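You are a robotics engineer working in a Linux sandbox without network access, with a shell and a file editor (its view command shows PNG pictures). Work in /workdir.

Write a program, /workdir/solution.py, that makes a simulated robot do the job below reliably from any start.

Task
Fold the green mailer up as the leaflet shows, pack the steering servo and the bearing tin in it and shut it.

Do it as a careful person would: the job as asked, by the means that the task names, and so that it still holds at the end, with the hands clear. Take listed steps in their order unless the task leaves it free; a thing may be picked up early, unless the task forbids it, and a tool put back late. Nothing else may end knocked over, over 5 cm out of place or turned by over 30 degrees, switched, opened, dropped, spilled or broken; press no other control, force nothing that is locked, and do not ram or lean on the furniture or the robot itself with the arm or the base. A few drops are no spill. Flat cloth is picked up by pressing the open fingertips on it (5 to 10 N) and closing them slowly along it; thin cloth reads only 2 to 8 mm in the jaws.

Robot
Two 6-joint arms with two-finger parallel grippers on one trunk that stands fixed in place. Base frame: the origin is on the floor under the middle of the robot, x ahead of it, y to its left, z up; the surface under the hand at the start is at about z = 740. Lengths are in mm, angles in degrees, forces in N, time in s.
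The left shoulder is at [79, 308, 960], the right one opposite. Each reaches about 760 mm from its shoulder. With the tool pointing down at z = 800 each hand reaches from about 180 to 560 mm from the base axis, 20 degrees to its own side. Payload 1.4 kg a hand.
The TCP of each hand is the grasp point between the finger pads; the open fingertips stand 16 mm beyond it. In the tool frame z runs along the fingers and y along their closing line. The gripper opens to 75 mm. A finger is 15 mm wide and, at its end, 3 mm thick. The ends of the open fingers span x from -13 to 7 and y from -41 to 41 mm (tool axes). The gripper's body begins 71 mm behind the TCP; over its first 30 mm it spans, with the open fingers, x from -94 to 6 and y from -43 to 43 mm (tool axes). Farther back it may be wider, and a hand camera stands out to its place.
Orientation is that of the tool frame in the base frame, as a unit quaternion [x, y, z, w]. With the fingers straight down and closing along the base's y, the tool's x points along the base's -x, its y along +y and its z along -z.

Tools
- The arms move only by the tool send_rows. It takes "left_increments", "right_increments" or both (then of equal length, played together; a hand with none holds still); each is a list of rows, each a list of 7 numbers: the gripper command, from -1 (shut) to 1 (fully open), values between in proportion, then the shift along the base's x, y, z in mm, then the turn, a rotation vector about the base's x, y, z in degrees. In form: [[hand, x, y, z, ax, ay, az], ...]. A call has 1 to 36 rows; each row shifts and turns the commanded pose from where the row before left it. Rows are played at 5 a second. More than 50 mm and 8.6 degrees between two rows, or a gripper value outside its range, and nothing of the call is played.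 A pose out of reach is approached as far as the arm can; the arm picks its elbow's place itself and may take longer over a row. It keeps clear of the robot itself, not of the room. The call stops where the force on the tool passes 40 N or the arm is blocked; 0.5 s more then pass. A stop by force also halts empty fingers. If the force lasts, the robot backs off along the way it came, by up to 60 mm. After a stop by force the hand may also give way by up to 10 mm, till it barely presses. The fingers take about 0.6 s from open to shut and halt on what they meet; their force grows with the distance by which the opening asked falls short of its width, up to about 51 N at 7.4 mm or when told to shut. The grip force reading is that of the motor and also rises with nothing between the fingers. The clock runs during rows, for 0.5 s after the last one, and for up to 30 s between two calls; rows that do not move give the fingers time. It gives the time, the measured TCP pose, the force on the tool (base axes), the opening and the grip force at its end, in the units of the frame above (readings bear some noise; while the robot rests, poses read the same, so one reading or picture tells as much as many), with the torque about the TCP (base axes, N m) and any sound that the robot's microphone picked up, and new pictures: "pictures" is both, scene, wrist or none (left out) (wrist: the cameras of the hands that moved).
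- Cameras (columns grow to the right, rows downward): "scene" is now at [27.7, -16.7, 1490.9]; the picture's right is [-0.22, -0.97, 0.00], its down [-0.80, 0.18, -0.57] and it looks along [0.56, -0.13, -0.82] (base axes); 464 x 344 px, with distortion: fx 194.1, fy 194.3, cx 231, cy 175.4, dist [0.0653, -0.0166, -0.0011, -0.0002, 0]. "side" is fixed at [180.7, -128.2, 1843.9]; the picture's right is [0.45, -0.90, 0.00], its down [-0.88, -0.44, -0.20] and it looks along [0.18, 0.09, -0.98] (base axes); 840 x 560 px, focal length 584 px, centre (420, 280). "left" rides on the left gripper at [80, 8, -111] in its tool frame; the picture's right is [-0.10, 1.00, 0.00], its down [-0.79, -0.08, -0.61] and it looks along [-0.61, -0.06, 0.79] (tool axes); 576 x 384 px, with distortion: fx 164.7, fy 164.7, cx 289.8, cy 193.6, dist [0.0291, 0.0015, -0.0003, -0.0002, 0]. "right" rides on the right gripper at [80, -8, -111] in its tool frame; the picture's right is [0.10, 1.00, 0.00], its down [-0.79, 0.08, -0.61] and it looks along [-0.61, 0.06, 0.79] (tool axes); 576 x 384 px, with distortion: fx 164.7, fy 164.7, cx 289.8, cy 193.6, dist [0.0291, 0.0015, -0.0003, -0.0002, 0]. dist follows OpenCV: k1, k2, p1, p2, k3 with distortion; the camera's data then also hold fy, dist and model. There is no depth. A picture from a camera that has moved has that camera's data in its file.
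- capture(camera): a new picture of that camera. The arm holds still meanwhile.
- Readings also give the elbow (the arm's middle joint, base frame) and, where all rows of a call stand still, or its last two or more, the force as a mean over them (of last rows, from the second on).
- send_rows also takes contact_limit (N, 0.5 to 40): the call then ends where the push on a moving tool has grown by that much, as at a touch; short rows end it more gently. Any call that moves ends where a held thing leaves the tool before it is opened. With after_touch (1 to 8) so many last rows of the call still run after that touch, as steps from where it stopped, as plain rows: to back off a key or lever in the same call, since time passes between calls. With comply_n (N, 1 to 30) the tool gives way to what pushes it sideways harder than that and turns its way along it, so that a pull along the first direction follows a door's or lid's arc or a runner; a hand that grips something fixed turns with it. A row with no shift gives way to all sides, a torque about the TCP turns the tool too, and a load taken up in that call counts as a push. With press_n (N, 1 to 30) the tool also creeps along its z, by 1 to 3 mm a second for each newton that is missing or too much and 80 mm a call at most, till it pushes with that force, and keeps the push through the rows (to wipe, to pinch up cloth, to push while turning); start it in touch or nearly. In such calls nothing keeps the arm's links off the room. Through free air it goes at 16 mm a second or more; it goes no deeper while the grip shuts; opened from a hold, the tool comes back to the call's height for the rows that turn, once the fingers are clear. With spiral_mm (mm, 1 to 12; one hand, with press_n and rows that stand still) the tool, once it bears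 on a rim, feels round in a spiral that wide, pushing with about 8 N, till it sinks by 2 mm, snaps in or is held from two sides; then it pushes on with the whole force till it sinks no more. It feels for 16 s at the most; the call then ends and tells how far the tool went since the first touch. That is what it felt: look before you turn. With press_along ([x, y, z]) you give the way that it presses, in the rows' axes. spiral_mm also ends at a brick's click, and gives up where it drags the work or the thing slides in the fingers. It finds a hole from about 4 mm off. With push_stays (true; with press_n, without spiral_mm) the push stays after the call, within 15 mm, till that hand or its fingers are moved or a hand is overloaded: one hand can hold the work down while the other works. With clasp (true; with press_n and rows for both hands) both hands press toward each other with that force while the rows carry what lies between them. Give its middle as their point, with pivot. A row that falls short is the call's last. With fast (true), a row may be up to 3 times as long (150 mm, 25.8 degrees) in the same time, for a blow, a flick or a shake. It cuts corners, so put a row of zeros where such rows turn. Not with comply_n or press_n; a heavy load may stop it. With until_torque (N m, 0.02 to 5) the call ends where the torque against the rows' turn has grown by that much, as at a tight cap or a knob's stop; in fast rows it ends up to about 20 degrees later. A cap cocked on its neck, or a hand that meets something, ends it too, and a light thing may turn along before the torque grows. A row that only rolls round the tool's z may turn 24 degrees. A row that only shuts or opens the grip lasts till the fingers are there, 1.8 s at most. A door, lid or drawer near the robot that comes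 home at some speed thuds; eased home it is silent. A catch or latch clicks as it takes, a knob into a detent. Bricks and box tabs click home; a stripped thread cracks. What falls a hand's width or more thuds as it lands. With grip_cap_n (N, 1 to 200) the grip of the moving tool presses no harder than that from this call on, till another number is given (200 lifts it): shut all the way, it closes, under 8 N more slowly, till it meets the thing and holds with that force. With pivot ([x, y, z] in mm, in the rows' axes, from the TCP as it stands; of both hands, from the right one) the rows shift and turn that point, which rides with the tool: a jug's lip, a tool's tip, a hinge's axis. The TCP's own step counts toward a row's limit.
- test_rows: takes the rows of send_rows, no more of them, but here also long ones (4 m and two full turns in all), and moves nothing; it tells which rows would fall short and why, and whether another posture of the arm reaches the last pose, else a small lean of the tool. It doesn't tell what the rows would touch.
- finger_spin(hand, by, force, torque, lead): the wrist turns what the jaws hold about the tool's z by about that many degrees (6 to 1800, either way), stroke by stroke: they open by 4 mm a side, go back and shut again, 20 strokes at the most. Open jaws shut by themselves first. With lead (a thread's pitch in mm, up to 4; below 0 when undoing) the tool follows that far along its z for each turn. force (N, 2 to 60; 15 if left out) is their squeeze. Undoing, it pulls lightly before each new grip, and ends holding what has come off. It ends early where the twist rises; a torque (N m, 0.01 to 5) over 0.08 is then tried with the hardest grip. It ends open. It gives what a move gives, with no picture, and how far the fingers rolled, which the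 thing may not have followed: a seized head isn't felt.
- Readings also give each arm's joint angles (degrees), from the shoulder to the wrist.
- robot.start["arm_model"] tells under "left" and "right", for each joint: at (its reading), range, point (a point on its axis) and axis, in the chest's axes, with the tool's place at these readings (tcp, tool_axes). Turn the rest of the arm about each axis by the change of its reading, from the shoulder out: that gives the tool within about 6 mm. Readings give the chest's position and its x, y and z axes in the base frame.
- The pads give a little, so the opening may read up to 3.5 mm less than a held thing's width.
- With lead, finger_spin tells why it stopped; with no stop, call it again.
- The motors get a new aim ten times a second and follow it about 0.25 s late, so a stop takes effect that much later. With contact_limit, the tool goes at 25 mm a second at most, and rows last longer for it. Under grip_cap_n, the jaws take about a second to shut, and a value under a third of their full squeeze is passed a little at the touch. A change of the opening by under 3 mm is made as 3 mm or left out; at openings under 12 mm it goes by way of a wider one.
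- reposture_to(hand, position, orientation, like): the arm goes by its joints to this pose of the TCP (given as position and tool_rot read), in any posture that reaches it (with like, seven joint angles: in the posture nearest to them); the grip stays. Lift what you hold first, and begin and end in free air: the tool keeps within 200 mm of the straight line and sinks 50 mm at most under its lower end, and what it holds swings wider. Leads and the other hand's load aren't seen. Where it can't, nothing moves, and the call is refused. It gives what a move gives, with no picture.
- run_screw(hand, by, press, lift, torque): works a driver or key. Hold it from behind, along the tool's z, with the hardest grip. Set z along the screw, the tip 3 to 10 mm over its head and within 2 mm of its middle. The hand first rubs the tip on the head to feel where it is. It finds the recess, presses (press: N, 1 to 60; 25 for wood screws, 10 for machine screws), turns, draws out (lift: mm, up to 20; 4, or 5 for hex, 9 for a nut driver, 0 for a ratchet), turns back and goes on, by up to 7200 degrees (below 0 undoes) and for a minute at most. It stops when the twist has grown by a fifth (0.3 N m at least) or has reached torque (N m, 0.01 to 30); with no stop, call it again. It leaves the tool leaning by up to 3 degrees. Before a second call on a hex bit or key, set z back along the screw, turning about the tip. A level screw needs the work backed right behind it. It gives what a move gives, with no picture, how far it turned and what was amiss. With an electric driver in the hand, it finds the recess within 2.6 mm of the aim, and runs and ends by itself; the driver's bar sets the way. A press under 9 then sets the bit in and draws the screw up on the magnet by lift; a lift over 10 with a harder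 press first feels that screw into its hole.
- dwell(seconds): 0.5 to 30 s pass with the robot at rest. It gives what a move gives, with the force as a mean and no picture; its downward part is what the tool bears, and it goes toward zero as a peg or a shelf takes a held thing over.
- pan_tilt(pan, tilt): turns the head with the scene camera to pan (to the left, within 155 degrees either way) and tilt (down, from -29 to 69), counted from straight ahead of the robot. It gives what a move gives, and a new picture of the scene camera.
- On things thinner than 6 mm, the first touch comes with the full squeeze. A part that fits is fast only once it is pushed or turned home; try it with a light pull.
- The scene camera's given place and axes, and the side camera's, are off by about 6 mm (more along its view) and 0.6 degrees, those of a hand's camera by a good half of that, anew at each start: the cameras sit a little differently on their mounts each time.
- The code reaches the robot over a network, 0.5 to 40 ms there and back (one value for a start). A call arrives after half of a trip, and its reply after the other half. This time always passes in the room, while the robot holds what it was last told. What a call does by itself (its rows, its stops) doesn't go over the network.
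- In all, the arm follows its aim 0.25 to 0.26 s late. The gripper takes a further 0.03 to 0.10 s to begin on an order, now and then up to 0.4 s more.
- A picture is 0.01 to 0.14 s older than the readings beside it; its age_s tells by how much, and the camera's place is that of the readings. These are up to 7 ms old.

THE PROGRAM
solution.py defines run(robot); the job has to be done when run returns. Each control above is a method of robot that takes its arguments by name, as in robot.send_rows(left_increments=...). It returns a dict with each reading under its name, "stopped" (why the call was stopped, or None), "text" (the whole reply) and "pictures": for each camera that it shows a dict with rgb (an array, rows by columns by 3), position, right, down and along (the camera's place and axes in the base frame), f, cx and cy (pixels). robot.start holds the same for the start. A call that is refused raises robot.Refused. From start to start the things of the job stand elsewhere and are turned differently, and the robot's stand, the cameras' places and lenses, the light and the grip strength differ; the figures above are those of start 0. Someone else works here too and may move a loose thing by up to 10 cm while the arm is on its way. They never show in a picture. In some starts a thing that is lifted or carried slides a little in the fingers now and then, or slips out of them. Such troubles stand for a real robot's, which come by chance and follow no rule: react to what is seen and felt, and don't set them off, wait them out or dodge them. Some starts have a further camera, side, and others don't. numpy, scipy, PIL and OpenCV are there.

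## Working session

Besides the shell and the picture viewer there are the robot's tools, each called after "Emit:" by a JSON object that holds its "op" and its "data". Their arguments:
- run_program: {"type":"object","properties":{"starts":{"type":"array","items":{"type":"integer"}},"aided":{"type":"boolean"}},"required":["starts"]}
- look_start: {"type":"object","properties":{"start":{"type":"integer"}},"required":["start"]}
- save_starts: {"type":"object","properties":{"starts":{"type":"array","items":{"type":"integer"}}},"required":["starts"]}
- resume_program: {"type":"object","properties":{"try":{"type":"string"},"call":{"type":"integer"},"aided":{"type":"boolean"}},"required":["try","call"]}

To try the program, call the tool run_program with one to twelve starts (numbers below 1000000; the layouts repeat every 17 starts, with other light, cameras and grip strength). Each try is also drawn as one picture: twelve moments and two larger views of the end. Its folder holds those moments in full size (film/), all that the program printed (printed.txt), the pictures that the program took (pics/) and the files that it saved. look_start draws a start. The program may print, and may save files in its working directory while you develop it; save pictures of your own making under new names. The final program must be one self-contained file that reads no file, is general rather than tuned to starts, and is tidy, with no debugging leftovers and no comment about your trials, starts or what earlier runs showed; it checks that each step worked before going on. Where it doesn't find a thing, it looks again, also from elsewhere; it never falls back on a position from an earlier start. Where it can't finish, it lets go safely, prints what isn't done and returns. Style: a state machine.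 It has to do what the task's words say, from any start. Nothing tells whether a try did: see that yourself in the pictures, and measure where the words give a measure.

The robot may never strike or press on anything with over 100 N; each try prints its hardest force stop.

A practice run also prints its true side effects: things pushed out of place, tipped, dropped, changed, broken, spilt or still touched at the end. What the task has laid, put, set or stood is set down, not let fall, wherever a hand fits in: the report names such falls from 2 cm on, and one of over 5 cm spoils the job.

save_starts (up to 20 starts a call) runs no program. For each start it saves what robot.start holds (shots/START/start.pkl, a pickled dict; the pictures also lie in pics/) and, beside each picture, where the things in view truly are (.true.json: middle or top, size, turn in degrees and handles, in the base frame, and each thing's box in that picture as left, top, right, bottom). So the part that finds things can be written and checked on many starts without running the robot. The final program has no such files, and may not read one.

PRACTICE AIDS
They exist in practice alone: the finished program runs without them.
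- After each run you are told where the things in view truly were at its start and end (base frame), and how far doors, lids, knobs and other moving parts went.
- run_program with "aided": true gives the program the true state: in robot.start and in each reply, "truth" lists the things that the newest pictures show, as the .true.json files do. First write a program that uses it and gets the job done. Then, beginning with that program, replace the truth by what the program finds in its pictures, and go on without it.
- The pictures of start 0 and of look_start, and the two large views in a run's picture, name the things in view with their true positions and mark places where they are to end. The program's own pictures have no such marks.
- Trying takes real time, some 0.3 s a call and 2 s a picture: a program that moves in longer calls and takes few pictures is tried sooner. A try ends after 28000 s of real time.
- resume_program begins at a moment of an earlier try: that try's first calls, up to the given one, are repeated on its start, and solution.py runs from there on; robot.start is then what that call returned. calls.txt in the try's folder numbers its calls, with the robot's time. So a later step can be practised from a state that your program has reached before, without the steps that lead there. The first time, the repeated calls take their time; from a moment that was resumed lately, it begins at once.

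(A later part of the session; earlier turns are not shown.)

```bash
cd /workdir && ls runs | tail -12
```

```text
094_start1001
095_start1001
096_start2009
096_start2011
096_start2014
096_start2015
096_start2016
096_start2017
096_start2018
096_start2019
096_start2020
096_start2022
```

Emit:
{"op": "run_program", "data": {"starts": [3001,3002,3003,3004,3005,3006,3007,3008,3009,3010]}}

```text
start 3001: the program ran to its end; ended at 1137 s after 527 calls; force stops 0; side effects: none; picture: runs/097_start3001/film.png
truly, at the start (base frame, mm): green mailer middle [479.0, 57.0, 741.0], turned -84.0 degrees; steering servo middle [495.0, 320.0, 750.0], turned -89.0 degrees; green mailer inside top [483.0, 58.0, 743.0], turned -84.0 degrees; bearing tin middle [527.0, -296.0, 748.0], turned -124.0 degrees; green mailer right front ear middle [410.0, -62.0, 741.0], turned to -0.0 degrees (shut 90.0, open 0.0); green mailer front wall middle [397.0, 48.0, 741.0], turned to 0.0 degrees (shut 90.0, open 0.0); green mailer right wall top middle [497.0, -95.0, 741.0], turned to 0.0 degrees (shut 90.0, open 0.0); green mailer right outer wall middle [493.0, -63.0, 741.0], turned to -0.0 degrees (shut 90.0, open 0.0); green mailer right inner wall middle [500.0, -127.0, 741.0], turned to 0.0 degrees (shut 90.0, open 0.0); green mailer right back ear middle [573.0, -44.0, 741.0], turned to 0.0 degrees (shut 90.0, open 0.0); green mailer left front ear middle [385.0, 158.0, 741.0], turned to -0.0 degrees (shut 90.0, open 0.0); green mailer back wall middle [563.0, 67.0, 741.0], turned to -0.0 degrees (shut 90.0, open 0.0); green mailer left outer wall middle [466.0, 177.0, 741.0], turned to -0.0 degrees (shut 90.0, open 0.0); green mailer left inner wall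 middle [459.0, 242.0, 741.0], turned to 0.0 degrees (shut 90.0, open 0.0); green mailer right lid wing middle [656.0, -25.0, 741.0], turned to 0.0 degrees (shut 90.0, open 0.0); green mailer left wall top middle [462.0, 210.0, 741.0], turned to 0.0 degrees (shut 90.0, open 0.0)
truly, at the end (base frame, mm): green mailer middle [389.0, 14.0, 741.0], turned -98.0 degrees; steering servo middle [399.0, 46.0, 753.0], turned 2.0 degrees; green mailer inside top [393.0, 13.0, 743.0], turned -98.0 degrees; bearing tin middle [390.0, -17.0, 751.0], turned -135.0 degrees; green mailer left front ear middle [371.0, 105.0, 770.0], turned to 89.5 degrees (shut 90.0, open 0.0); green mailer left wall top middle [401.0, 100.0, 801.0], turned to 85.5 degrees (shut 90.0, open 0.0); green mailer right wall top middle [377.0, -73.0, 801.0], turned to 80.5 degrees (shut 90.0, open 0.0); green mailer left outer wall middle [402.0, 104.0, 771.0], turned to 89.5 degrees (shut 90.0, open 0.0); green mailer right front ear middle [346.0, -69.0, 770.0], turned to 89.5 degrees (shut 90.0, open 0.0); green mailer right outer wall middle [376.0, -77.0, 771.0], turned to 89.6 degrees (shut 90.0, open 0.0); green mailer left inner wall middle [401.0, 97.0, 772.0], turned to 93.7 degrees (shut 90.0, open 0.0); green mailer right inner wall middle [377.0, -70.0, 773.0], turned to 98.7 degrees (shut 90.0, open 0.0); green mailer left lid wing middle [401.0, 90.0, 777.0], turned to 96.4 degrees (shut 90.0, open 0.0); green mailer right lid wing middle [379.0, -65.0, 777.0], turned to 91.8 degrees (shut 90.0, open 0.0); green mailer right back ear middle [406.0, -77.0, 769.0], turned to 89.5 degrees (shut 90.0, open 0.0); green mailer left back ear middle [431.0, 96.0, 769.0], turned to 89.5 degrees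 (shut 90.0, open 0.0)
truly, parts that move: green mailer right front ear turns from 90 (shut) to 0 (open) degrees: -0 at the start, -16.4 to 143.4 on the way, 89.5 at the end; green mailer front wall turns from 90 (shut) to 0 (open) degrees: 0 at the start, 0 to 142.3 on the way, 89.3 at the end; green mailer right wall top turns from 90 (shut) to 0 (open) degrees: 0 at the start, 0 to 87.3 on the way, 80.5 at the end; green mailer right outer wall turns from 90 (shut) to 0 (open) degrees: -0 at the start, -0 to 90.4 on the way, 89.6 at the end; green mailer right inner wall turns from 90 (shut) to 0 (open) degrees: 0 at the start, 0 to 113 on the way, 98.7 at the end; green mailer right back ear turns from 90 (shut) to 0 (open) degrees: 0 at the start, -10.7 to 137.6 on the way, 89.5 at the end; green mailer left front ear turns from 90 (shut) to 0 (open) degrees: -0 at the start, -16.4 to 145.1 on the way, 89.5 at the end; green mailer back wall turns from 90 (shut) to 0 (open) degrees: -0 at the start, -0 to 91.3 on the way, 91.1 at the end
The mailer is folded, packed and shut.

start 3002: the program ran to its end; ended at 1420 s after 699 calls; force stops 0; side effects: none; picture: runs/097_start3002/film.png
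truly, at the start (base frame, mm): green mailer middle [473.0, -131.0, 741.0], turned -64.0 degrees; steering servo middle [536.0, 174.0, 750.0], turned -95.0 degrees; green mailer inside top [477.0, -129.0, 743.0], turned -64.0 degrees; bearing tin middle [562.0, -459.0, 748.0], turned -107.0 degrees; green mailer right front ear middle [449.0, -267.0, 741.0], turned to -0.0 degrees (shut 90.0, open 0.0)
truly, at the end (base frame, mm): green mailer middle [406.0, -11.0, 741.0], turned -91.0 degrees; steering servo middle [409.0, 24.0, 753.0], turned 2.0 degrees; green mailer inside top [410.0, -11.0, 743.0], turned -91.0 degrees; bearing tin middle [487.0, -484.0, 748.0], turned -98.0 degrees; green mailer right wall top middle [405.0, -98.0, 801.0], turned to 83.7 degrees (shut 90.0, open 0.0); green mailer right lid wing middle [434.0, -89.0, 851.0], turned to 94.6 degrees (shut 90.0, open 0.0); green mailer right front ear middle [375.0, -98.0, 770.0], turned to 89.5 degrees (shut 90.0, open 0.0); green mailer right outer wall middle [405.0, -102.0, 771.0], turned to 89.5 degrees (shut 90.0, open 0.0); green mailer left wall top middle [407.0, 77.0, 801.0], turned to 83.5 degrees (shut 90.0, open 0.0); green mailer right inner wall middle [405.0, -94.0, 772.0], turned to 95.5 degrees (shut 90.0, open 0.0); green mailer left front ear middle [377.0, 77.0, 770.0], turned to 89.5 degrees (shut 90.0, open 0.0); green mailer left lid wing middle [436.0, 67.0, 851.0], turned to 94.8 degrees (shut 90.0, open 0.0); green mailer left outer wall middle [407.0, 80.0, 771.0], turned to 89.6 degrees (shut 90.0, open 0.0); green mailer right back ear middle [436.0, -99.0, 770.0], turned to 89.5 degrees (shut 90.0, open 0.0); green mailer left inner wall middle [407.0, 73.0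, 772.0], turned to 95.8 degrees (shut 90.0, open 0.0)
truly, parts that move: green mailer right front ear turns from 90 (shut) to 0 (open) degrees: -0 at the start, -17.4 to 141.4 on the way, 89.5 at the end; green mailer front wall turns from 90 (shut) to 0 (open) degrees: 0 at the start, 0 to 142.6 on the way, 89.6 at the end; green mailer right wall top turns from 90 (shut) to 0 (open) degrees: 0 at the start, 0 to 93.8 on the way, 83.7 at the end; green mailer right inner wall turns from 90 (shut) to 0 (open) degrees: 0 at the start, 0 to 111.4 on the way, 95.5 at the end; green mailer right outer wall turns from 90 (shut) to 0 (open) degrees: -0 at the start, -0 to 90.4 on the way, 89.5 at the end; green mailer left front ear turns from 90 (shut) to 0 (open) degrees: -0 at the start, -17.4 to 148.4 on the way, 89.5 at the end; green mailer left outer wall turns from 90 (shut) to 0 (open) degrees: -0 at the start, -0.5 to 90.4 on the way, 89.6 at the end; green mailer left wall top turns from 90 (shut) to 0 (open) degrees: 0 at the start, -8.1 to 98.9 on the way, 83.5 at the end
learn: the views of the mailer don't agree
pack: the mailer has moved
pack: the mailer has moved
pack: the mailer has moved
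pack: the mailer has moved
pack: the mailer has moved
pack: the mailer has moved
Gave up at the step pack. Not done: packing the bearing tin, shutting the lid.

start 3003: the program ran to its end; ended at 1217 s after 563 calls; force stops 0; side effects: none; picture: runs/097_start3003/film.png
truly, at the start (base frame, mm): green mailer middle [440.0, 125.0, 741.0], turned -70.0 degrees; steering servo middle [480.0, 342.0, 750.0], turned -82.0 degrees; green mailer inside top [443.0, 126.0, 743.0], turned -70.0 degrees; bearing tin middle [436.0, -275.0, 748.0], turned -84.0 degrees; green mailer right front ear middle [400.0, -8.0, 741.0], turned to -0.0 degrees (shut 90.0, open 0.0); green mailer front wall middle [361.0, 97.0, 741.0], turned to 0.0 degrees (shut 90.0, open 0.0); green mailer right wall top middle [491.0, -19.0, 741.0], turned to 0.0 degrees (shut 90.0, open 0.0); green mailer right outer wall middle [480.0, 11.0, 741.0], turned to -0.0 degrees (shut 90.0, open 0.0); green mailer right inner wall middle [502.0, -50.0, 741.0], turned to 0.0 degrees (shut 90.0, open 0.0); green mailer right back ear middle [554.0, 48.0, 741.0], turned to 0.0 degrees (shut 90.0, open 0.0); green mailer left front ear middle [325.0, 202.0, 741.0], turned to -0.0 degrees (shut 90.0, open 0.0); green mailer left inner wall middle [377.0, 300.0, 741.0], turned to 0.0 degrees (shut 90.0, open 0.0); green mailer back wall middle [518.0, 153.0, 741.0], turned to -0.0 degrees (shut 90.0, open 0.0); green mailer left wall top middle [388.0, 269.0, 741.0], turned to 0.0 degrees (shut 90.0, open 0.0); green mailer left outer wall middle [399.0, 238.0, 741.0], turned to -0.0 degrees (shut 90.0, open 0.0); green mailer right lid wing middle [630.0, 86.0, 741.0], turned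 to 0.0 degrees (shut 90.0, open 0.0)
truly, at the end (base frame, mm): green mailer middle [410.0, -4.0, 741.0], turned -96.0 degrees; steering servo middle [420.0, 26.0, 753.0], turned -4.0 degrees; bearing tin middle [413.0, -29.0, 751.0], turned -99.0 degrees; green mailer right wall top middle [400.0, -91.0, 801.0], turned to 81.3 degrees (shut 90.0, open 0.0); green mailer left front ear middle [389.0, 87.0, 770.0], turned to 89.5 degrees (shut 90.0, open 0.0); green mailer left wall top middle [420.0, 83.0, 801.0], turned to 83.7 degrees (shut 90.0, open 0.0); green mailer right front ear middle [369.0, -87.0, 770.0], turned to 89.5 degrees (shut 90.0, open 0.0); green mailer right outer wall middle [399.0, -94.0, 771.0], turned to 89.6 degrees (shut 90.0, open 0.0); green mailer left outer wall middle [420.0, 87.0, 771.0], turned to 89.6 degrees (shut 90.0, open 0.0); green mailer right inner wall middle [400.0, -87.0, 773.0], turned to 97.9 degrees (shut 90.0, open 0.0); green mailer left inner wall middle [419.0, 80.0, 772.0], turned to 95.6 degrees (shut 90.0, open 0.0); green mailer right lid wing middle [402.0, -81.0, 777.0], turned to 94.5 degrees (shut 90.0, open 0.0); green mailer left lid wing middle [419.0, 73.0, 777.0], turned to 94.5 degrees (shut 90.0, open 0.0); green mailer right back ear middle [429.0, -94.0, 769.0], turned to 89.5 degrees (shut 90.0, open 0.0)
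truly, parts that move: green mailer right front ear turns from 90 (shut) to 0 (open) degrees: -0 at the start, -13.9 to 142.1 on the way, 89.5 at the end; green mailer front wall turns from 90 (shut) to 0 (open) degrees: 0 at the start, 0 to 141.5 on the way, 89.3 at the end; green mailer right wall top turns from 90 (shut) to 0 (open) degrees: 0 at the start, -0.1 to 88.2 on the way, 81.3 at the end; green mailer right outer wall turns from 90 (shut) to 0 (open) degrees: -0 at the start, -0 to 90.4 on the way, 89.6 at the end; green mailer right inner wall turns from 90 (shut) to 0 (open) degrees: 0 at the start, -0.1 to 111.5 on the way, 97.9 at the end; green mailer right back ear turns from 90 (shut) to 0 (open) degrees: 0 at the start, -9.8 to 139.9 on the way, 89.5 at the end; green mailer left front ear turns from 90 (shut) to 0 (open) degrees: -0 at the start, -13.9 to 149.2 on the way, 89.5 at the end; green mailer left inner wall turns from 90 (shut) to 0 (open) degrees: 0 at the start, 0 to 109 on the way, 95.6 at the end
shut: the tuck flap isn't pinched by its face
The mailer is folded, packed and shut.

start 3004: the program ran to its end; ended at 1163 s after 540 calls; force stops 0; side effects: none; picture: runs/097_start3004/film.png
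truly, at the start (base frame, mm): green mailer middle [471.0, 0.0, 741.0], turned -78.0 degrees; steering servo middle [559.0, 279.0, 750.0], turned -104.0 degrees; green mailer inside top [475.0, 1.0, 743.0], turned -78.0 degrees; bearing tin middle [525.0, -394.0, 748.0], turned -75.0 degrees; green mailer right front ear middle [414.0, -126.0, 741.0], turned to -0.0 degrees (shut 90.0, open 0.0); green mailer right wall top middle [503.0, -150.0, 741.0], turned to 0.0 degrees (shut 90.0, open 0.0); green mailer right outer wall middle [496.0, -118.0, 741.0], turned to -0.0 degrees (shut 90.0, open 0.0); green mailer right inner wall middle [510.0, -182.0, 741.0], turned to 0.0 degrees (shut 90.0, open 0.0); green mailer front wall middle [390.0, -18.0, 741.0], turned to 0.0 degrees (shut 90.0, open 0.0); green mailer right back ear middle [575.0, -91.0, 741.0], turned to 0.0 degrees (shut 90.0, open 0.0); green mailer left front ear middle [367.0, 91.0, 741.0], turned to -0.0 degrees (shut 90.0, open 0.0); green mailer back wall middle [553.0, 18.0, 741.0], turned to -0.0 degrees (shut 90.0, open 0.0); green mailer left outer wall middle [446.0, 118.0, 741.0], turned to -0.0 degrees (shut 90.0, open 0.0); green mailer right lid wing middle [655.0, -64.0, 741.0], turned to 0.0 degrees (shut 90.0, open 0.0); green mailer left inner wall middle [432.0, 181.0, 741.0], turned to 0.0 degrees (shut 90.0, open 0.0); green mailer left wall top middle [439.0, 150.0, 741.0], turned to 0.0 degrees (shut 90.0, open 0.0)
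truly, at the end (base frame, mm): green mailer middle [389.0, 27.0, 741.0], turned -101.0 degrees; steering servo middle [400.0, 56.0, 753.0], turned 172.0 degrees; green mailer inside top [393.0, 26.0, 743.0], turned -101.0 degrees; bearing tin middle [390.0, -3.0, 751.0], turned -87.0 degrees; green mailer left front ear middle [376.0, 119.0, 770.0], turned to 89.5 degrees (shut 90.0, open 0.0); green mailer left wall top middle [406.0, 113.0, 801.0], turned to 83.9 degrees (shut 90.0, open 0.0); green mailer left outer wall middle [406.0, 116.0, 771.0], turned to 89.6 degrees (shut 90.0, open 0.0); green mailer left inner wall middle [405.0, 109.0, 772.0], turned to 95.3 degrees (shut 90.0, open 0.0); green mailer left lid wing middle [405.0, 103.0, 777.0], turned to 95.7 degrees (shut 90.0, open 0.0); green mailer right wall top middle [373.0, -59.0, 801.0], turned to 81.1 degrees (shut 90.0, open 0.0); green mailer left back ear middle [435.0, 107.0, 769.0], turned to 89.5 degrees (shut 90.0, open 0.0); green mailer right outer wall middle [372.0, -63.0, 771.0], turned to 89.6 degrees (shut 90.0, open 0.0); green mailer right front ear middle [343.0, -53.0, 770.0], turned to 89.5 degrees (shut 90.0, open 0.0); green mailer right inner wall middle [374.0, -56.0, 773.0], turned to 98.1 degrees (shut 90.0, open 0.0); green mailer right back ear middle [402.0, -65.0, 769.0], turned to 89.5 degrees (shut 90.0, open 0.0); green mailer right lid wing middle [375.0, -50.0, 777.0], turned to 92.7 degrees (shut 90.0, open 0.0)
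truly, parts that move: green mailer right front ear turns from 90 (shut) to 0 (open) degrees: -0 at the start, -16.5 to 143.5 on the way, 89.5 at the end; green mailer right wall top turns from 90 (shut) to 0 (open) degrees: 0 at the start, 0 to 89 on the way, 81.1 at the end; green mailer right outer wall turns from 90 (shut) to 0 (open) degrees: -0 at the start, -0 to 90.4 on the way, 89.6 at the end; green mailer right inner wall turns from 90 (shut) to 0 (open) degrees: 0 at the start, 0 to 112 on the way, 98.1 at the end; green mailer front wall turns from 90 (shut) to 0 (open) degrees: 0 at the start, 0 to 142.3 on the way, 89.3 at the end; green mailer right back ear turns from 90 (shut) to 0 (open) degrees: 0 at the start, -10.2 to 138 on the way, 89.5 at the end; green mailer left front ear turns from 90 (shut) to 0 (open) degrees: -0 at the start, -16.5 to 148.1 on the way, 89.5 at the end; green mailer back wall turns from 90 (shut) to 0 (open) degrees: -0 at the start, -0 to 91.3 on the way, 91.1 at the end
The mailer is folded, packed and shut.

start 3005: the program ran to its end; ended at 1158 s after 540 calls; force stops 0; side effects: none; picture: runs/097_start3005/film.png
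truly, at the start (base frame, mm): green mailer middle [279.0, 63.0, 741.0], turned -78.0 degrees; steering servo middle [380.0, 336.0, 750.0], turned -76.0 degrees; green mailer inside top [283.0, 64.0, 743.0], turned -78.0 degrees; bearing tin middle [379.0, -312.0, 748.0], turned -120.0 degrees; green mailer right outer wall middle [304.0, -55.0, 741.0], turned to -0.0 degrees (shut 90.0, open 0.0); green mailer right front ear middle [221.0, -62.0, 741.0], turned to -0.0 degrees (shut 90.0, open 0.0); green mailer right wall top middle [310.0, -87.0, 741.0], turned to 0.0 degrees (shut 90.0, open 0.0); green mailer right inner wall middle [317.0, -118.0, 741.0], turned to 0.0 degrees (shut 90.0, open 0.0); green mailer right back ear middle [382.0, -29.0, 741.0], turned to 0.0 degrees (shut 90.0, open 0.0); green mailer left back ear middle [336.0, 189.0, 741.0], turned to 0.0 degrees (shut 90.0, open 0.0); green mailer left lid wing middle [421.0, 196.0, 741.0], turned to 0.0 degrees (shut 90.0, open 0.0); green mailer front wall middle [197.0, 46.0, 741.0], turned to 0.0 degrees (shut 90.0, open 0.0); green mailer left wall top middle [247.0, 213.0, 741.0], turned to 0.0 degrees (shut 90.0, open 0.0); green mailer left outer wall middle [254.0, 181.0, 741.0], turned to -0.0 degrees (shut 90.0, open 0.0); green mailer left inner wall middle [241.0, 245.0, 741.0], turned to 0.0 degrees (shut 90.0, open 0.0); green mailer back wall middle [361.0, 81.0, 741.0], turned to -0.0 degrees (shut 90.0, open 0.0)
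truly, at the end (base frame, mm): green mailer middle [396.0, 18.0, 741.0], turned -100.0 degrees; steering servo middle [405.0, 46.0, 753.0], turned -6.0 degrees; bearing tin middle [392.0, -10.0, 751.0], turned -148.0 degrees; green mailer left front ear middle [381.0, 110.0, 770.0], turned to 89.5 degrees (shut 90.0, open 0.0); green mailer left wall top middle [411.0, 105.0, 801.0], turned to 83.4 degrees (shut 90.0, open 0.0); orange phase lead middle [603.0, -409.0, 750.0]; green mailer left outer wall middle [412.0, 108.0, 771.0], turned to 89.6 degrees (shut 90.0, open 0.0); blue phase lead middle [604.0, 467.0, 750.0]; green mailer left inner wall middle [411.0, 101.0, 772.0], turned to 95.9 degrees (shut 90.0, open 0.0); green mailer left lid wing middle [410.0, 94.0, 777.0], turned to 96.0 degrees (shut 90.0, open 0.0); green mailer right wall top middle [380.0, -68.0, 801.0], turned to 80.9 degrees (shut 90.0, open 0.0); yellow phase lead middle [603.0, 557.0, 750.0]; green mailer right front ear middle [350.0, -62.0, 770.0], turned to 89.5 degrees (shut 90.0, open 0.0); green mailer right outer wall middle [379.0, -71.0, 771.0], turned to 89.6 degrees (shut 90.0, open 0.0); green mailer left back ear middle [440.0, 99.0, 769.0], turned to 89.5 degrees (shut 90.0, open 0.0); green mailer right inner wall middle [381.0, -64.0, 773.0], turned to 98.3 degrees (shut 90.0, open 0.0)
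truly, parts that move: green mailer right outer wall turns from 90 (shut) to 0 (open) degrees: -0 at the start, -0 to 90.4 on the way, 89.6 at the end; green mailer right front ear turns from 90 (shut) to 0 (open) degrees: -0 at the start, -17.3 to 141.6 on the way, 89.5 at the end; green mailer right wall top turns from 90 (shut) to 0 (open) degrees: 0 at the start, 0 to 87.2 on the way, 80.9 at the end; green mailer right inner wall turns from 90 (shut) to 0 (open) degrees: 0 at the start, 0 to 111.8 on the way, 98.3 at the end; green mailer right back ear turns from 90 (shut) to 0 (open) degrees: 0 at the start, -11 to 137.7 on the way, 89.5 at the end; green mailer left back ear turns from 90 (shut) to 0 (open) degrees: 0 at the start, -1 to 142 on the way, 89.5 at the end; green mailer left lid wing turns from 90 (shut) to 0 (open) degrees: 0 at the start, 0 to 161.7 on the way, 96 at the end; green mailer front wall turns from 90 (shut) to 0 (open) degrees: 0 at the start, 0 to 142.6 on the way, 89.3 at the end
The mailer is folded, packed and shut.

start 3006: the program ran to its end; ended at 1170 s after 559 calls; force stops 0; side effects: none; picture: runs/097_start3006/film.png
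truly, at the start (base frame, mm): green mailer middle [299.0, -5.0, 741.0], turned -118.0 degrees; steering servo middle [337.0, 377.0, 750.0], turned -106.0 degrees; green mailer inside top [302.0, -7.0, 743.0], turned -118.0 degrees; bearing tin middle [358.0, -277.0, 748.0], turned -97.0 degrees; green mailer right back ear middle [320.0, -142.0, 741.0], turned to 0.0 degrees (shut 90.0, open 0.0); green mailer right outer wall middle [243.0, -112.0, 741.0], turned to -0.0 degrees (shut 90.0, open 0.0); green mailer back wall middle [373.0, -44.0, 741.0], turned to -0.0 degrees (shut 90.0, open 0.0); green mailer right wall top middle [227.0, -141.0, 741.0], turned to 0.0 degrees (shut 90.0, open 0.0); green mailer right lid wing middle [399.0, -172.0, 741.0], turned to 0.0 degrees (shut 90.0, open 0.0); green mailer right inner wall middle [213.0, -170.0, 741.0], turned to 0.0 degrees (shut 90.0, open 0.0); green mailer lid middle [445.0, -82.0, 741.0], turned to -0.0 degrees (shut 90.0, open 0.0); green mailer right front ear middle [174.0, -66.0, 741.0], turned to -0.0 degrees (shut 90.0, open 0.0); green mailer front wall middle [225.0, 33.0, 741.0], turned to 0.0 degrees (shut 90.0, open 0.0); green mailer left back ear middle [423.0, 55.0, 741.0], turned to 0.0 degrees (shut 90.0, open 0.0); green mailer tuck flap middle [515.0, -119.0, 741.0], turned to -0.0 degrees (shut 90.0, open 0.0); green mailer left outer wall middle [355.0, 101.0, 741.0], turned to -0.0 degrees (shut 90.0, open 0.0)
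truly, at the end (base frame, mm): green mailer middle [404.0, 16.0, 741.0], turned -97.0 degrees; steering servo middle [414.0, 43.0, 753.0], turned 173.0 degrees; green mailer inside top [408.0, 15.0, 743.0], turned -97.0 degrees; bearing tin middle [408.0, -12.0, 751.0], turned -152.0 degrees; green mailer left front ear middle [385.0, 107.0, 770.0], turned to 89.5 degrees (shut 90.0, open 0.0); green mailer left wall top middle [415.0, 103.0, 801.0], turned to 83.3 degrees (shut 90.0, open 0.0); green mailer left outer wall middle [416.0, 106.0, 771.0], turned to 89.6 degrees (shut 90.0, open 0.0); blue phase lead middle [604.0, 467.0, 750.0]; orange phase lead middle [603.0, -409.0, 750.0]; green mailer left inner wall middle [415.0, 99.0, 772.0], turned to 96.0 degrees (shut 90.0, open 0.0); green mailer left lid wing middle [415.0, 93.0, 777.0], turned to 94.9 degrees (shut 90.0, open 0.0); green mailer right wall top middle [394.0, -71.0, 801.0], turned to 80.8 degrees (shut 90.0, open 0.0); yellow phase lead middle [603.0, 557.0, 750.0]; green mailer right front ear middle [363.0, -67.0, 770.0], turned to 89.5 degrees (shut 90.0, open 0.0); green mailer left back ear middle [445.0, 99.0, 769.0], turned to 89.5 degrees (shut 90.0, open 0.0); green mailer right outer wall middle [393.0, -74.0, 771.0], turned to 89.6 degrees (shut 90.0, open 0.0)
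truly, parts that move: green mailer right back ear turns from 90 (shut) to 0 (open) degrees: 0 at the start, -10.2 to 137.3 on the way, 89.5 at the end; green mailer right outer wall turns from 90 (shut) to 0 (open) degrees: -0 at the start, -0.5 to 90.4 on the way, 89.6 at the end; green mailer back wall turns from 90 (shut) to 0 (open) degrees: -0 at the start, -0 to 91.3 on the way, 91.1 at the end; green mailer right wall top turns from 90 (shut) to 0 (open) degrees: 0 at the start, -2.5 to 88.4 on the way, 80.8 at the end; green mailer right lid wing turns from 90 (shut) to 0 (open) degrees: 0 at the start, 0 to 157.4 on the way, 94.1 at the end; green mailer right inner wall turns from 90 (shut) to 0 (open) degrees: 0 at the start, -0.7 to 111.6 on the way, 98.4 at the end; green mailer lid turns from 90 (shut) to 0 (open) degrees: -0 at the start, -0.3 to 91.4 on the way, 91.4 at the end; green mailer right front ear turns from 90 (shut) to 0 (open) degrees: -0 at the start, -17.6 to 142.7 on the way, 89.5 at the end
The mailer is folded, packed and shut.

start 3007: the program ran to its end; ended at 1154 s after 521 calls; force stops 0; side effects: none; picture: runs/097_start3007/film.png
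truly, at the start (base frame, mm): green mailer middle [364.0, -44.0, 741.0], turned -73.0 degrees; steering servo middle [481.0, 223.0, 750.0], turned -75.0 degrees; green mailer inside top [367.0, -43.0, 743.0], turned -73.0 degrees; bearing tin middle [467.0, -410.0, 748.0], turned -74.0 degrees; green mailer left outer wall middle [328.0, 71.0, 741.0], turned to -0.0 degrees (shut 90.0, open 0.0); green mailer left wall top middle [318.0, 102.0, 741.0], turned to 0.0 degrees (shut 90.0, open 0.0); green mailer left inner wall middle [308.0, 133.0, 741.0], turned to 0.0 degrees (shut 90.0, open 0.0); green mailer left front ear middle [252.0, 37.0, 741.0], turned to -0.0 degrees (shut 90.0, open 0.0); green mailer left back ear middle [409.0, 86.0, 741.0], turned to 0.0 degrees (shut 90.0, open 0.0); green mailer front wall middle [284.0, -69.0, 741.0], turned to 0.0 degrees (shut 90.0, open 0.0); green mailer back wall middle [443.0, -19.0, 741.0], turned to -0.0 degrees (shut 90.0, open 0.0); green mailer left lid wing middle [492.0, 102.0, 741.0], turned to 0.0 degrees (shut 90.0, open 0.0); green mailer lid middle [521.0, 5.0, 741.0], turned to -0.0 degrees (shut 90.0, open 0.0); green mailer right outer wall middle [400.0, -159.0, 741.0], turned to -0.0 degrees (shut 90.0, open 0.0); green mailer right front ear middle [318.0, -175.0, 741.0], turned to -0.0 degrees (shut 90.0, open 0.0); green mailer right back ear middle [475.0, -126.0, 741.0], turned to 0.0 degrees (shut 90.0, open 0.0)
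truly, at the end (base frame, mm): green mailer middle [394.0, -5.0, 741.0], turned -96.0 degrees; green mailer inside top [398.0, -5.0, 743.0], turned -96.0 degrees; bearing tin middle [391.0, -33.0, 751.0], turned -82.0 degrees; green mailer right wall top middle [385.0, -92.0, 801.0], turned to 80.5 degrees (shut 90.0, open 0.0); green mailer right front ear middle [354.0, -89.0, 770.0], turned to 89.5 degrees (shut 90.0, open 0.0); green mailer left wall top middle [404.0, 82.0, 801.0], turned to 84.5 degrees (shut 90.0, open 0.0); green mailer left front ear middle [373.0, 86.0, 770.0], turned to 89.5 degrees (shut 90.0, open 0.0); green mailer right outer wall middle [384.0, -95.0, 771.0], turned to 89.6 degrees (shut 90.0, open 0.0); green mailer right inner wall middle [385.0, -88.0, 773.0], turned to 98.7 degrees (shut 90.0, open 0.0); green mailer right lid wing middle [387.0, -83.0, 777.0], turned to 92.4 degrees (shut 90.0, open 0.0); green mailer left outer wall middle [404.0, 86.0, 771.0], turned to 89.5 degrees (shut 90.0, open 0.0); green mailer right back ear middle [414.0, -95.0, 769.0], turned to 89.5 degrees (shut 90.0, open 0.0); green mailer left inner wall middle [403.0, 79.0, 772.0], turned to 94.8 degrees (shut 90.0, open 0.0); green mailer left lid wing middle [404.0, 73.0, 777.0], turned to 93.7 degrees (shut 90.0, open 0.0)
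truly, parts that move: green mailer left outer wall turns from 90 (shut) to 0 (open) degrees: -0 at the start, -0 to 90.4 on the way, 89.5 at the end; green mailer left wall top turns from 90 (shut) to 0 (open) degrees: 0 at the start, -4 to 98.6 on the way, 84.5 at the end; green mailer left inner wall turns from 90 (shut) to 0 (open) degrees: 0 at the start, -0.6 to 107.6 on the way, 94.8 at the end; green mailer left front ear turns from 90 (shut) to 0 (open) degrees: -0 at the start, -13.5 to 143.6 on the way, 89.5 at the end; green mailer left back ear turns from 90 (shut) to 0 (open) degrees: 0 at the start, -0.8 to 138.6 on the way, 89.5 at the end; green mailer front wall turns from 90 (shut) to 0 (open) degrees: 0 at the start, 0 to 141.3 on the way, 89.3 at the end; green mailer back wall turns from 90 (shut) to 0 (open) degrees: -0 at the start, -0 to 91.3 on the way, 91.2 at the end; green mailer left lid wing turns from 90 (shut) to 0 (open) degrees: 0 at the start, 0 to 156.7 on the way, 93.7 at the end
The mailer is folded, packed and shut.

start 3008: the program ran to its end; ended at 1179 s after 564 calls; force stops 1, the hardest at 40 N; side effects: none; picture: runs/097_start3008/film.png
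truly, at the start (base frame, mm): green mailer middle [246.0, -22.0, 741.0], turned -122.0 degrees; steering servo middle [349.0, 315.0, 750.0], turned -114.0 degrees; green mailer inside top [249.0, -24.0, 743.0], turned -122.0 degrees; bearing tin middle [337.0, -327.0, 748.0], turned -58.0 degrees; green mailer left outer wall middle [310.0, 80.0, 741.0], turned to -0.0 degrees (shut 90.0, open 0.0); green mailer left wall top middle [328.0, 108.0, 741.0], turned to 0.0 degrees (shut 90.0, open 0.0); green mailer left inner wall middle [345.0, 135.0, 741.0], turned to 0.0 degrees (shut 90.0, open 0.0); green mailer left front ear middle [236.0, 116.0, 741.0], turned to -0.0 degrees (shut 90.0, open 0.0); green mailer left back ear middle [375.0, 28.0, 741.0], turned to 0.0 degrees (shut 90.0, open 0.0); green mailer front wall middle [176.0, 23.0, 741.0], turned to 0.0 degrees (shut 90.0, open 0.0); green mailer back wall middle [317.0, -66.0, 741.0], turned to -0.0 degrees (shut 90.0, open 0.0); green mailer right back ear middle [256.0, -160.0, 741.0], turned to 0.0 degrees (shut 90.0, open 0.0); green mailer right lid wing middle [332.0, -196.0, 741.0], turned to 0.0 degrees (shut 90.0, open 0.0); green mailer left lid wing middle [440.0, -25.0, 741.0], turned to 0.0 degrees (shut 90.0, open 0.0); green mailer lid middle [386.0, -110.0, 741.0], turned to -0.0 degrees (shut 90.0, open 0.0); green mailer right outer wall middle [182.0, -124.0, 741.0], turned to -0.0 degrees (shut 90.0, open 0.0)
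truly, at the end (base frame, mm): green mailer middle [395.0, 1.0, 741.0], turned -90.0 degrees; steering servo middle [403.0, 432.0, 750.0], turned 180.0 degrees; green mailer inside top [399.0, 1.0, 743.0], turned -90.0 degrees; bearing tin middle [402.0, -432.0, 748.0], turned -105.0 degrees; green mailer right lid wing middle [443.0, -100.0, 853.0], turned to 1.1 degrees (shut 90.0, open 0.0); green mailer left lid wing middle [445.0, 102.0, 853.0], turned to 0.4 degrees (shut 90.0, open 0.0); green mailer right wall top middle [394.0, -87.0, 801.0], turned to 78.9 degrees (shut 90.0, open 0.0); green mailer left wall top middle [395.0, 89.0, 801.0], turned to 87.9 degrees (shut 90.0, open 0.0); green mailer left front ear middle [365.0, 89.0, 770.0], turned to 89.5 degrees (shut 90.0, open 0.0); orange phase lead middle [604.0, -459.0, 750.0]; green mailer right outer wall middle [394.0, -90.0, 771.0], turned to 89.6 degrees (shut 90.0, open 0.0); blue phase lead middle [604.0, 417.0, 750.0]; green mailer left outer wall middle [395.0, 92.0, 771.0], turned to 89.5 degrees (shut 90.0, open 0.0); yellow phase lead middle [603.0, 507.0, 750.0]; green mailer right inner wall middle [394.0, -83.0, 773.0], turned to 100.3 degrees (shut 90.0, open 0.0); green mailer left inner wall middle [395.0, 85.0, 772.0], turned to 91.4 degrees (shut 90.0, open 0.0)
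truly, parts that move: green mailer left outer wall turns from 90 (shut) to 0 (open) degrees: -0 at the start, -0 to 90.4 on the way, 89.5 at the end; green mailer left wall top turns from 90 (shut) to 0 (open) degrees: 0 at the start, -0.1 to 99.3 on the way, 87.9 at the end; green mailer left inner wall turns from 90 (shut) to 0 (open) degrees: 0 at the start, -0.1 to 106.5 on the way, 91.4 at the end; green mailer left front ear turns from 90 (shut) to 0 (open) degrees: -0 at the start, -14.3 to 143.6 on the way, 89.5 at the end; green mailer left back ear turns from 90 (shut) to 0 (open) degrees: 0 at the start, -0.7 to 138.9 on the way, 89.5 at the end; green mailer front wall turns from 90 (shut) to 0 (open) degrees: 0 at the start, 0 to 141.7 on the way, 89.8 at the end; green mailer back wall turns from 90 (shut) to 0 (open) degrees: -0 at the start, -0 to 89.9 on the way, 89.8 at the end; green mailer right back ear turns from 90 (shut) to 0 (open) degrees: 0 at the start, -10.6 to 136.8 on the way, 89.5 at the end
make_side: stopped in row 9 (left hand): the force on the tool passed its limit at 40 N (the readings are from after the stop); the commanded pose is now the measured one
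Gave up at the step make_side. Not done: folding the box, packing the steering servo, packing the bearing tin, shutting the lid.

start 3009: the program ran to its end; ended at 1158 s after 524 calls; force stops 0; side effects: none; picture: runs/097_start3009/film.png
truly, at the start (base frame, mm): green mailer middle [383.0, -140.0, 741.0], turned -120.0 degrees; steering servo middle [473.0, 240.0, 750.0], turned -125.0 degrees; green mailer inside top [386.0, -142.0, 743.0], turned -120.0 degrees; bearing tin middle [466.0, -376.0, 748.0], turned -86.0 degrees; green mailer right inner wall middle [290.0, -301.0, 741.0], turned to 0.0 degrees (shut 90.0, open 0.0); green mailer right wall top middle [306.0, -273.0, 741.0], turned to 0.0 degrees (shut 90.0, open 0.0); green mailer right back ear middle [399.0, -277.0, 741.0], turned to 0.0 degrees (shut 90.0, open 0.0); green mailer right outer wall middle [323.0, -244.0, 741.0], turned to -0.0 degrees (shut 90.0, open 0.0); green mailer right lid wing middle [476.0, -310.0, 741.0], turned to 0.0 degrees (shut 90.0, open 0.0); green mailer right front ear middle [256.0, -195.0, 741.0], turned to -0.0 degrees (shut 90.0, open 0.0)
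truly, at the end (base frame, mm): green mailer middle [396.0, 18.0, 741.0], turned -102.0 degrees; steering servo middle [406.0, 46.0, 753.0], turned 170.0 degrees; green mailer inside top [400.0, 17.0, 743.0], turned -102.0 degrees; bearing tin middle [392.0, -9.0, 751.0], turned -158.0 degrees; green mailer left front ear middle [384.0, 110.0, 770.0], turned to 89.5 degrees (shut 90.0, open 0.0); green mailer left wall top middle [414.0, 104.0, 801.0], turned to 84.5 degrees (shut 90.0, open 0.0); green mailer right wall top middle [378.0, -68.0, 801.0], turned to 80.5 degrees (shut 90.0, open 0.0); green mailer left outer wall middle [415.0, 107.0, 771.0], turned to 89.5 degrees (shut 90.0, open 0.0); green mailer left inner wall middle [413.0, 100.0, 772.0], turned to 94.7 degrees (shut 90.0, open 0.0); green mailer right outer wall middle [377.0, -71.0, 771.0], turned to 89.6 degrees (shut 90.0, open 0.0); green mailer left lid wing middle [413.0, 93.0, 777.0], turned to 95.9 degrees (shut 90.0, open 0.0); green mailer right front ear middle [348.0, -62.0, 770.0], turned to 89.5 degrees (shut 90.0, open 0.0); green mailer right inner wall middle [379.0, -64.0, 773.0], turned to 98.7 degrees (shut 90.0, open 0.0); green mailer right lid wing middle [381.0, -60.0, 777.0], turned to 91.2 degrees (shut 90.0, open 0.0); green mailer right back ear middle [407.0, -74.0, 769.0], turned to 89.5 degrees (shut 90.0, open 0.0); green mailer left back ear middle [443.0, 98.0, 769.0], turned to 89.5 degrees (shut 90.0, open 0.0)
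truly, parts that move: green mailer right inner wall turns from 90 (shut) to 0 (open) degrees: 0 at the start, -1.3 to 111.8 on the way, 98.7 at the end; green mailer right wall top turns from 90 (shut) to 0 (open) degrees: 0 at the start, -6 to 87.8 on the way, 80.5 at the end; green mailer right back ear turns from 90 (shut) to 0 (open) degrees: 0 at the start, -10.8 to 138.3 on the way, 89.5 at the end; green mailer right outer wall turns from 90 (shut) to 0 (open) degrees: -0 at the start, -0 to 90.4 on the way, 89.6 at the end; green mailer right lid wing turns from 90 (shut) to 0 (open) degrees: 0 at the start, 0 to 160 on the way, 91.2 at the end; green mailer right front ear turns from 90 (shut) to 0 (open) degrees: -0 at the start, -12.3 to 141.2 on the way, 89.5 at the end; green mailer back wall turns from 90 (shut) to 0 (open) degrees: -0 at the start, -0 to 91.3 on the way, 91.1 at the end; green mailer front wall turns from 90 (shut) to 0 (open) degrees: 0 at the start, 0 to 140.8 on the way, 89.3 at the end
The mailer is folded, packed and shut.

start 3010: the program ran to its end; ended at 1148 s after 526 calls; force stops 0; side effects: none; picture: runs/097_start3010/film.png
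truly, at the start (base frame, mm): green mailer middle [347.0, -81.0, 741.0], turned -75.0 degrees; steering servo middle [400.0, 230.0, 750.0], turned -81.0 degrees; green mailer inside top [351.0, -80.0, 743.0], turned -75.0 degrees; bearing tin middle [402.0, -412.0, 748.0], turned -112.0 degrees; green mailer left outer wall middle [317.0, 36.0, 741.0], turned to -0.0 degrees (shut 90.0, open 0.0); green mailer left front ear middle [240.0, 6.0, 741.0], turned to -0.0 degrees (shut 90.0, open 0.0); green mailer left wall top middle [309.0, 68.0, 741.0], turned to 0.0 degrees (shut 90.0, open 0.0); green mailer right inner wall middle [394.0, -260.0, 741.0], turned to 0.0 degrees (shut 90.0, open 0.0); green mailer right wall top middle [386.0, -229.0, 741.0], turned to 0.0 degrees (shut 90.0, open 0.0); green mailer left inner wall middle [301.0, 99.0, 741.0], turned to 0.0 degrees (shut 90.0, open 0.0); green mailer right front ear middle [296.0, -209.0, 741.0], turned to -0.0 degrees (shut 90.0, open 0.0); green mailer right outer wall middle [377.0, -197.0, 741.0], turned to -0.0 degrees (shut 90.0, open 0.0); green mailer left back ear middle [399.0, 47.0, 741.0], turned to 0.0 degrees (shut 90.0, open 0.0); green mailer front wall middle [267.0, -102.0, 741.0], turned to 0.0 degrees (shut 90.0, open 0.0); green mailer right back ear middle [455.0, -168.0, 741.0], turned to 0.0 degrees (shut 90.0, open 0.0); green mailer back wall middle [428.0, -60.0, 741.0], turned to -0.0 degrees (shut 90.0, open 0.0)
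truly, at the end (base frame, mm): green mailer middle [389.0, -1.0, 741.0], turned -100.0 degrees; steering servo middle [400.0, 27.0, 753.0], turned -7.0 degrees; green mailer inside top [393.0, -2.0, 743.0], turned -100.0 degrees; bearing tin middle [386.0, -30.0, 751.0], turned -123.0 degrees; green mailer right wall top middle [374.0, -88.0, 801.0], turned to 79.0 degrees (shut 90.0, open 0.0); green mailer right front ear middle [344.0, -82.0, 770.0], turned to 89.5 degrees (shut 90.0, open 0.0); green mailer right outer wall middle [373.0, -91.0, 771.0], turned to 89.6 degrees (shut 90.0, open 0.0); green mailer left front ear middle [373.0, 90.0, 770.0], turned to 89.5 degrees (shut 90.0, open 0.0); green mailer left wall top middle [404.0, 85.0, 801.0], turned to 83.2 degrees (shut 90.0, open 0.0); green mailer right inner wall middle [375.0, -84.0, 773.0], turned to 100.1 degrees (shut 90.0, open 0.0); green mailer right lid wing middle [376.0, -78.0, 777.0], turned to 95.0 degrees (shut 90.0, open 0.0); green mailer right back ear middle [403.0, -92.0, 769.0], turned to 89.5 degrees (shut 90.0, open 0.0); green mailer left outer wall middle [404.0, 89.0, 771.0], turned to 89.6 degrees (shut 90.0, open 0.0); green mailer left inner wall middle [403.0, 82.0, 772.0], turned to 96.0 degrees (shut 90.0, open 0.0); green mailer left lid wing middle [403.0, 75.0, 777.0], turned to 96.5 degrees (shut 90.0, open 0.0)
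truly, parts that move: green mailer left outer wall turns from 90 (shut) to 0 (open) degrees: -0 at the start, -0 to 90.4 on the way, 89.6 at the end; green mailer left front ear turns from 90 (shut) to 0 (open) degrees: -0 at the start, -17.3 to 145.2 on the way, 89.5 at the end; green mailer left wall top turns from 90 (shut) to 0 (open) degrees: 0 at the start, -2.7 to 99.3 on the way, 83.2 at the end; green mailer right inner wall turns from 90 (shut) to 0 (open) degrees: 0 at the start, 0 to 111.8 on the way, 100.1 at the end; green mailer right wall top turns from 90 (shut) to 0 (open) degrees: 0 at the start, 0 to 88.9 on the way, 79 at the end; green mailer left inner wall turns from 90 (shut) to 0 (open) degrees: 0 at the start, -0.7 to 108.2 on the way, 96 at the end; green mailer right front ear turns from 90 (shut) to 0 (open) degrees: -0 at the start, -17.3 to 141.7 on the way, 89.5 at the end; green mailer right outer wall turns from 90 (shut) to 0 (open) degrees: -0 at the start, -0 to 90.4 on the way, 89.6 at the end
The mailer is folded, packed and shut.
```

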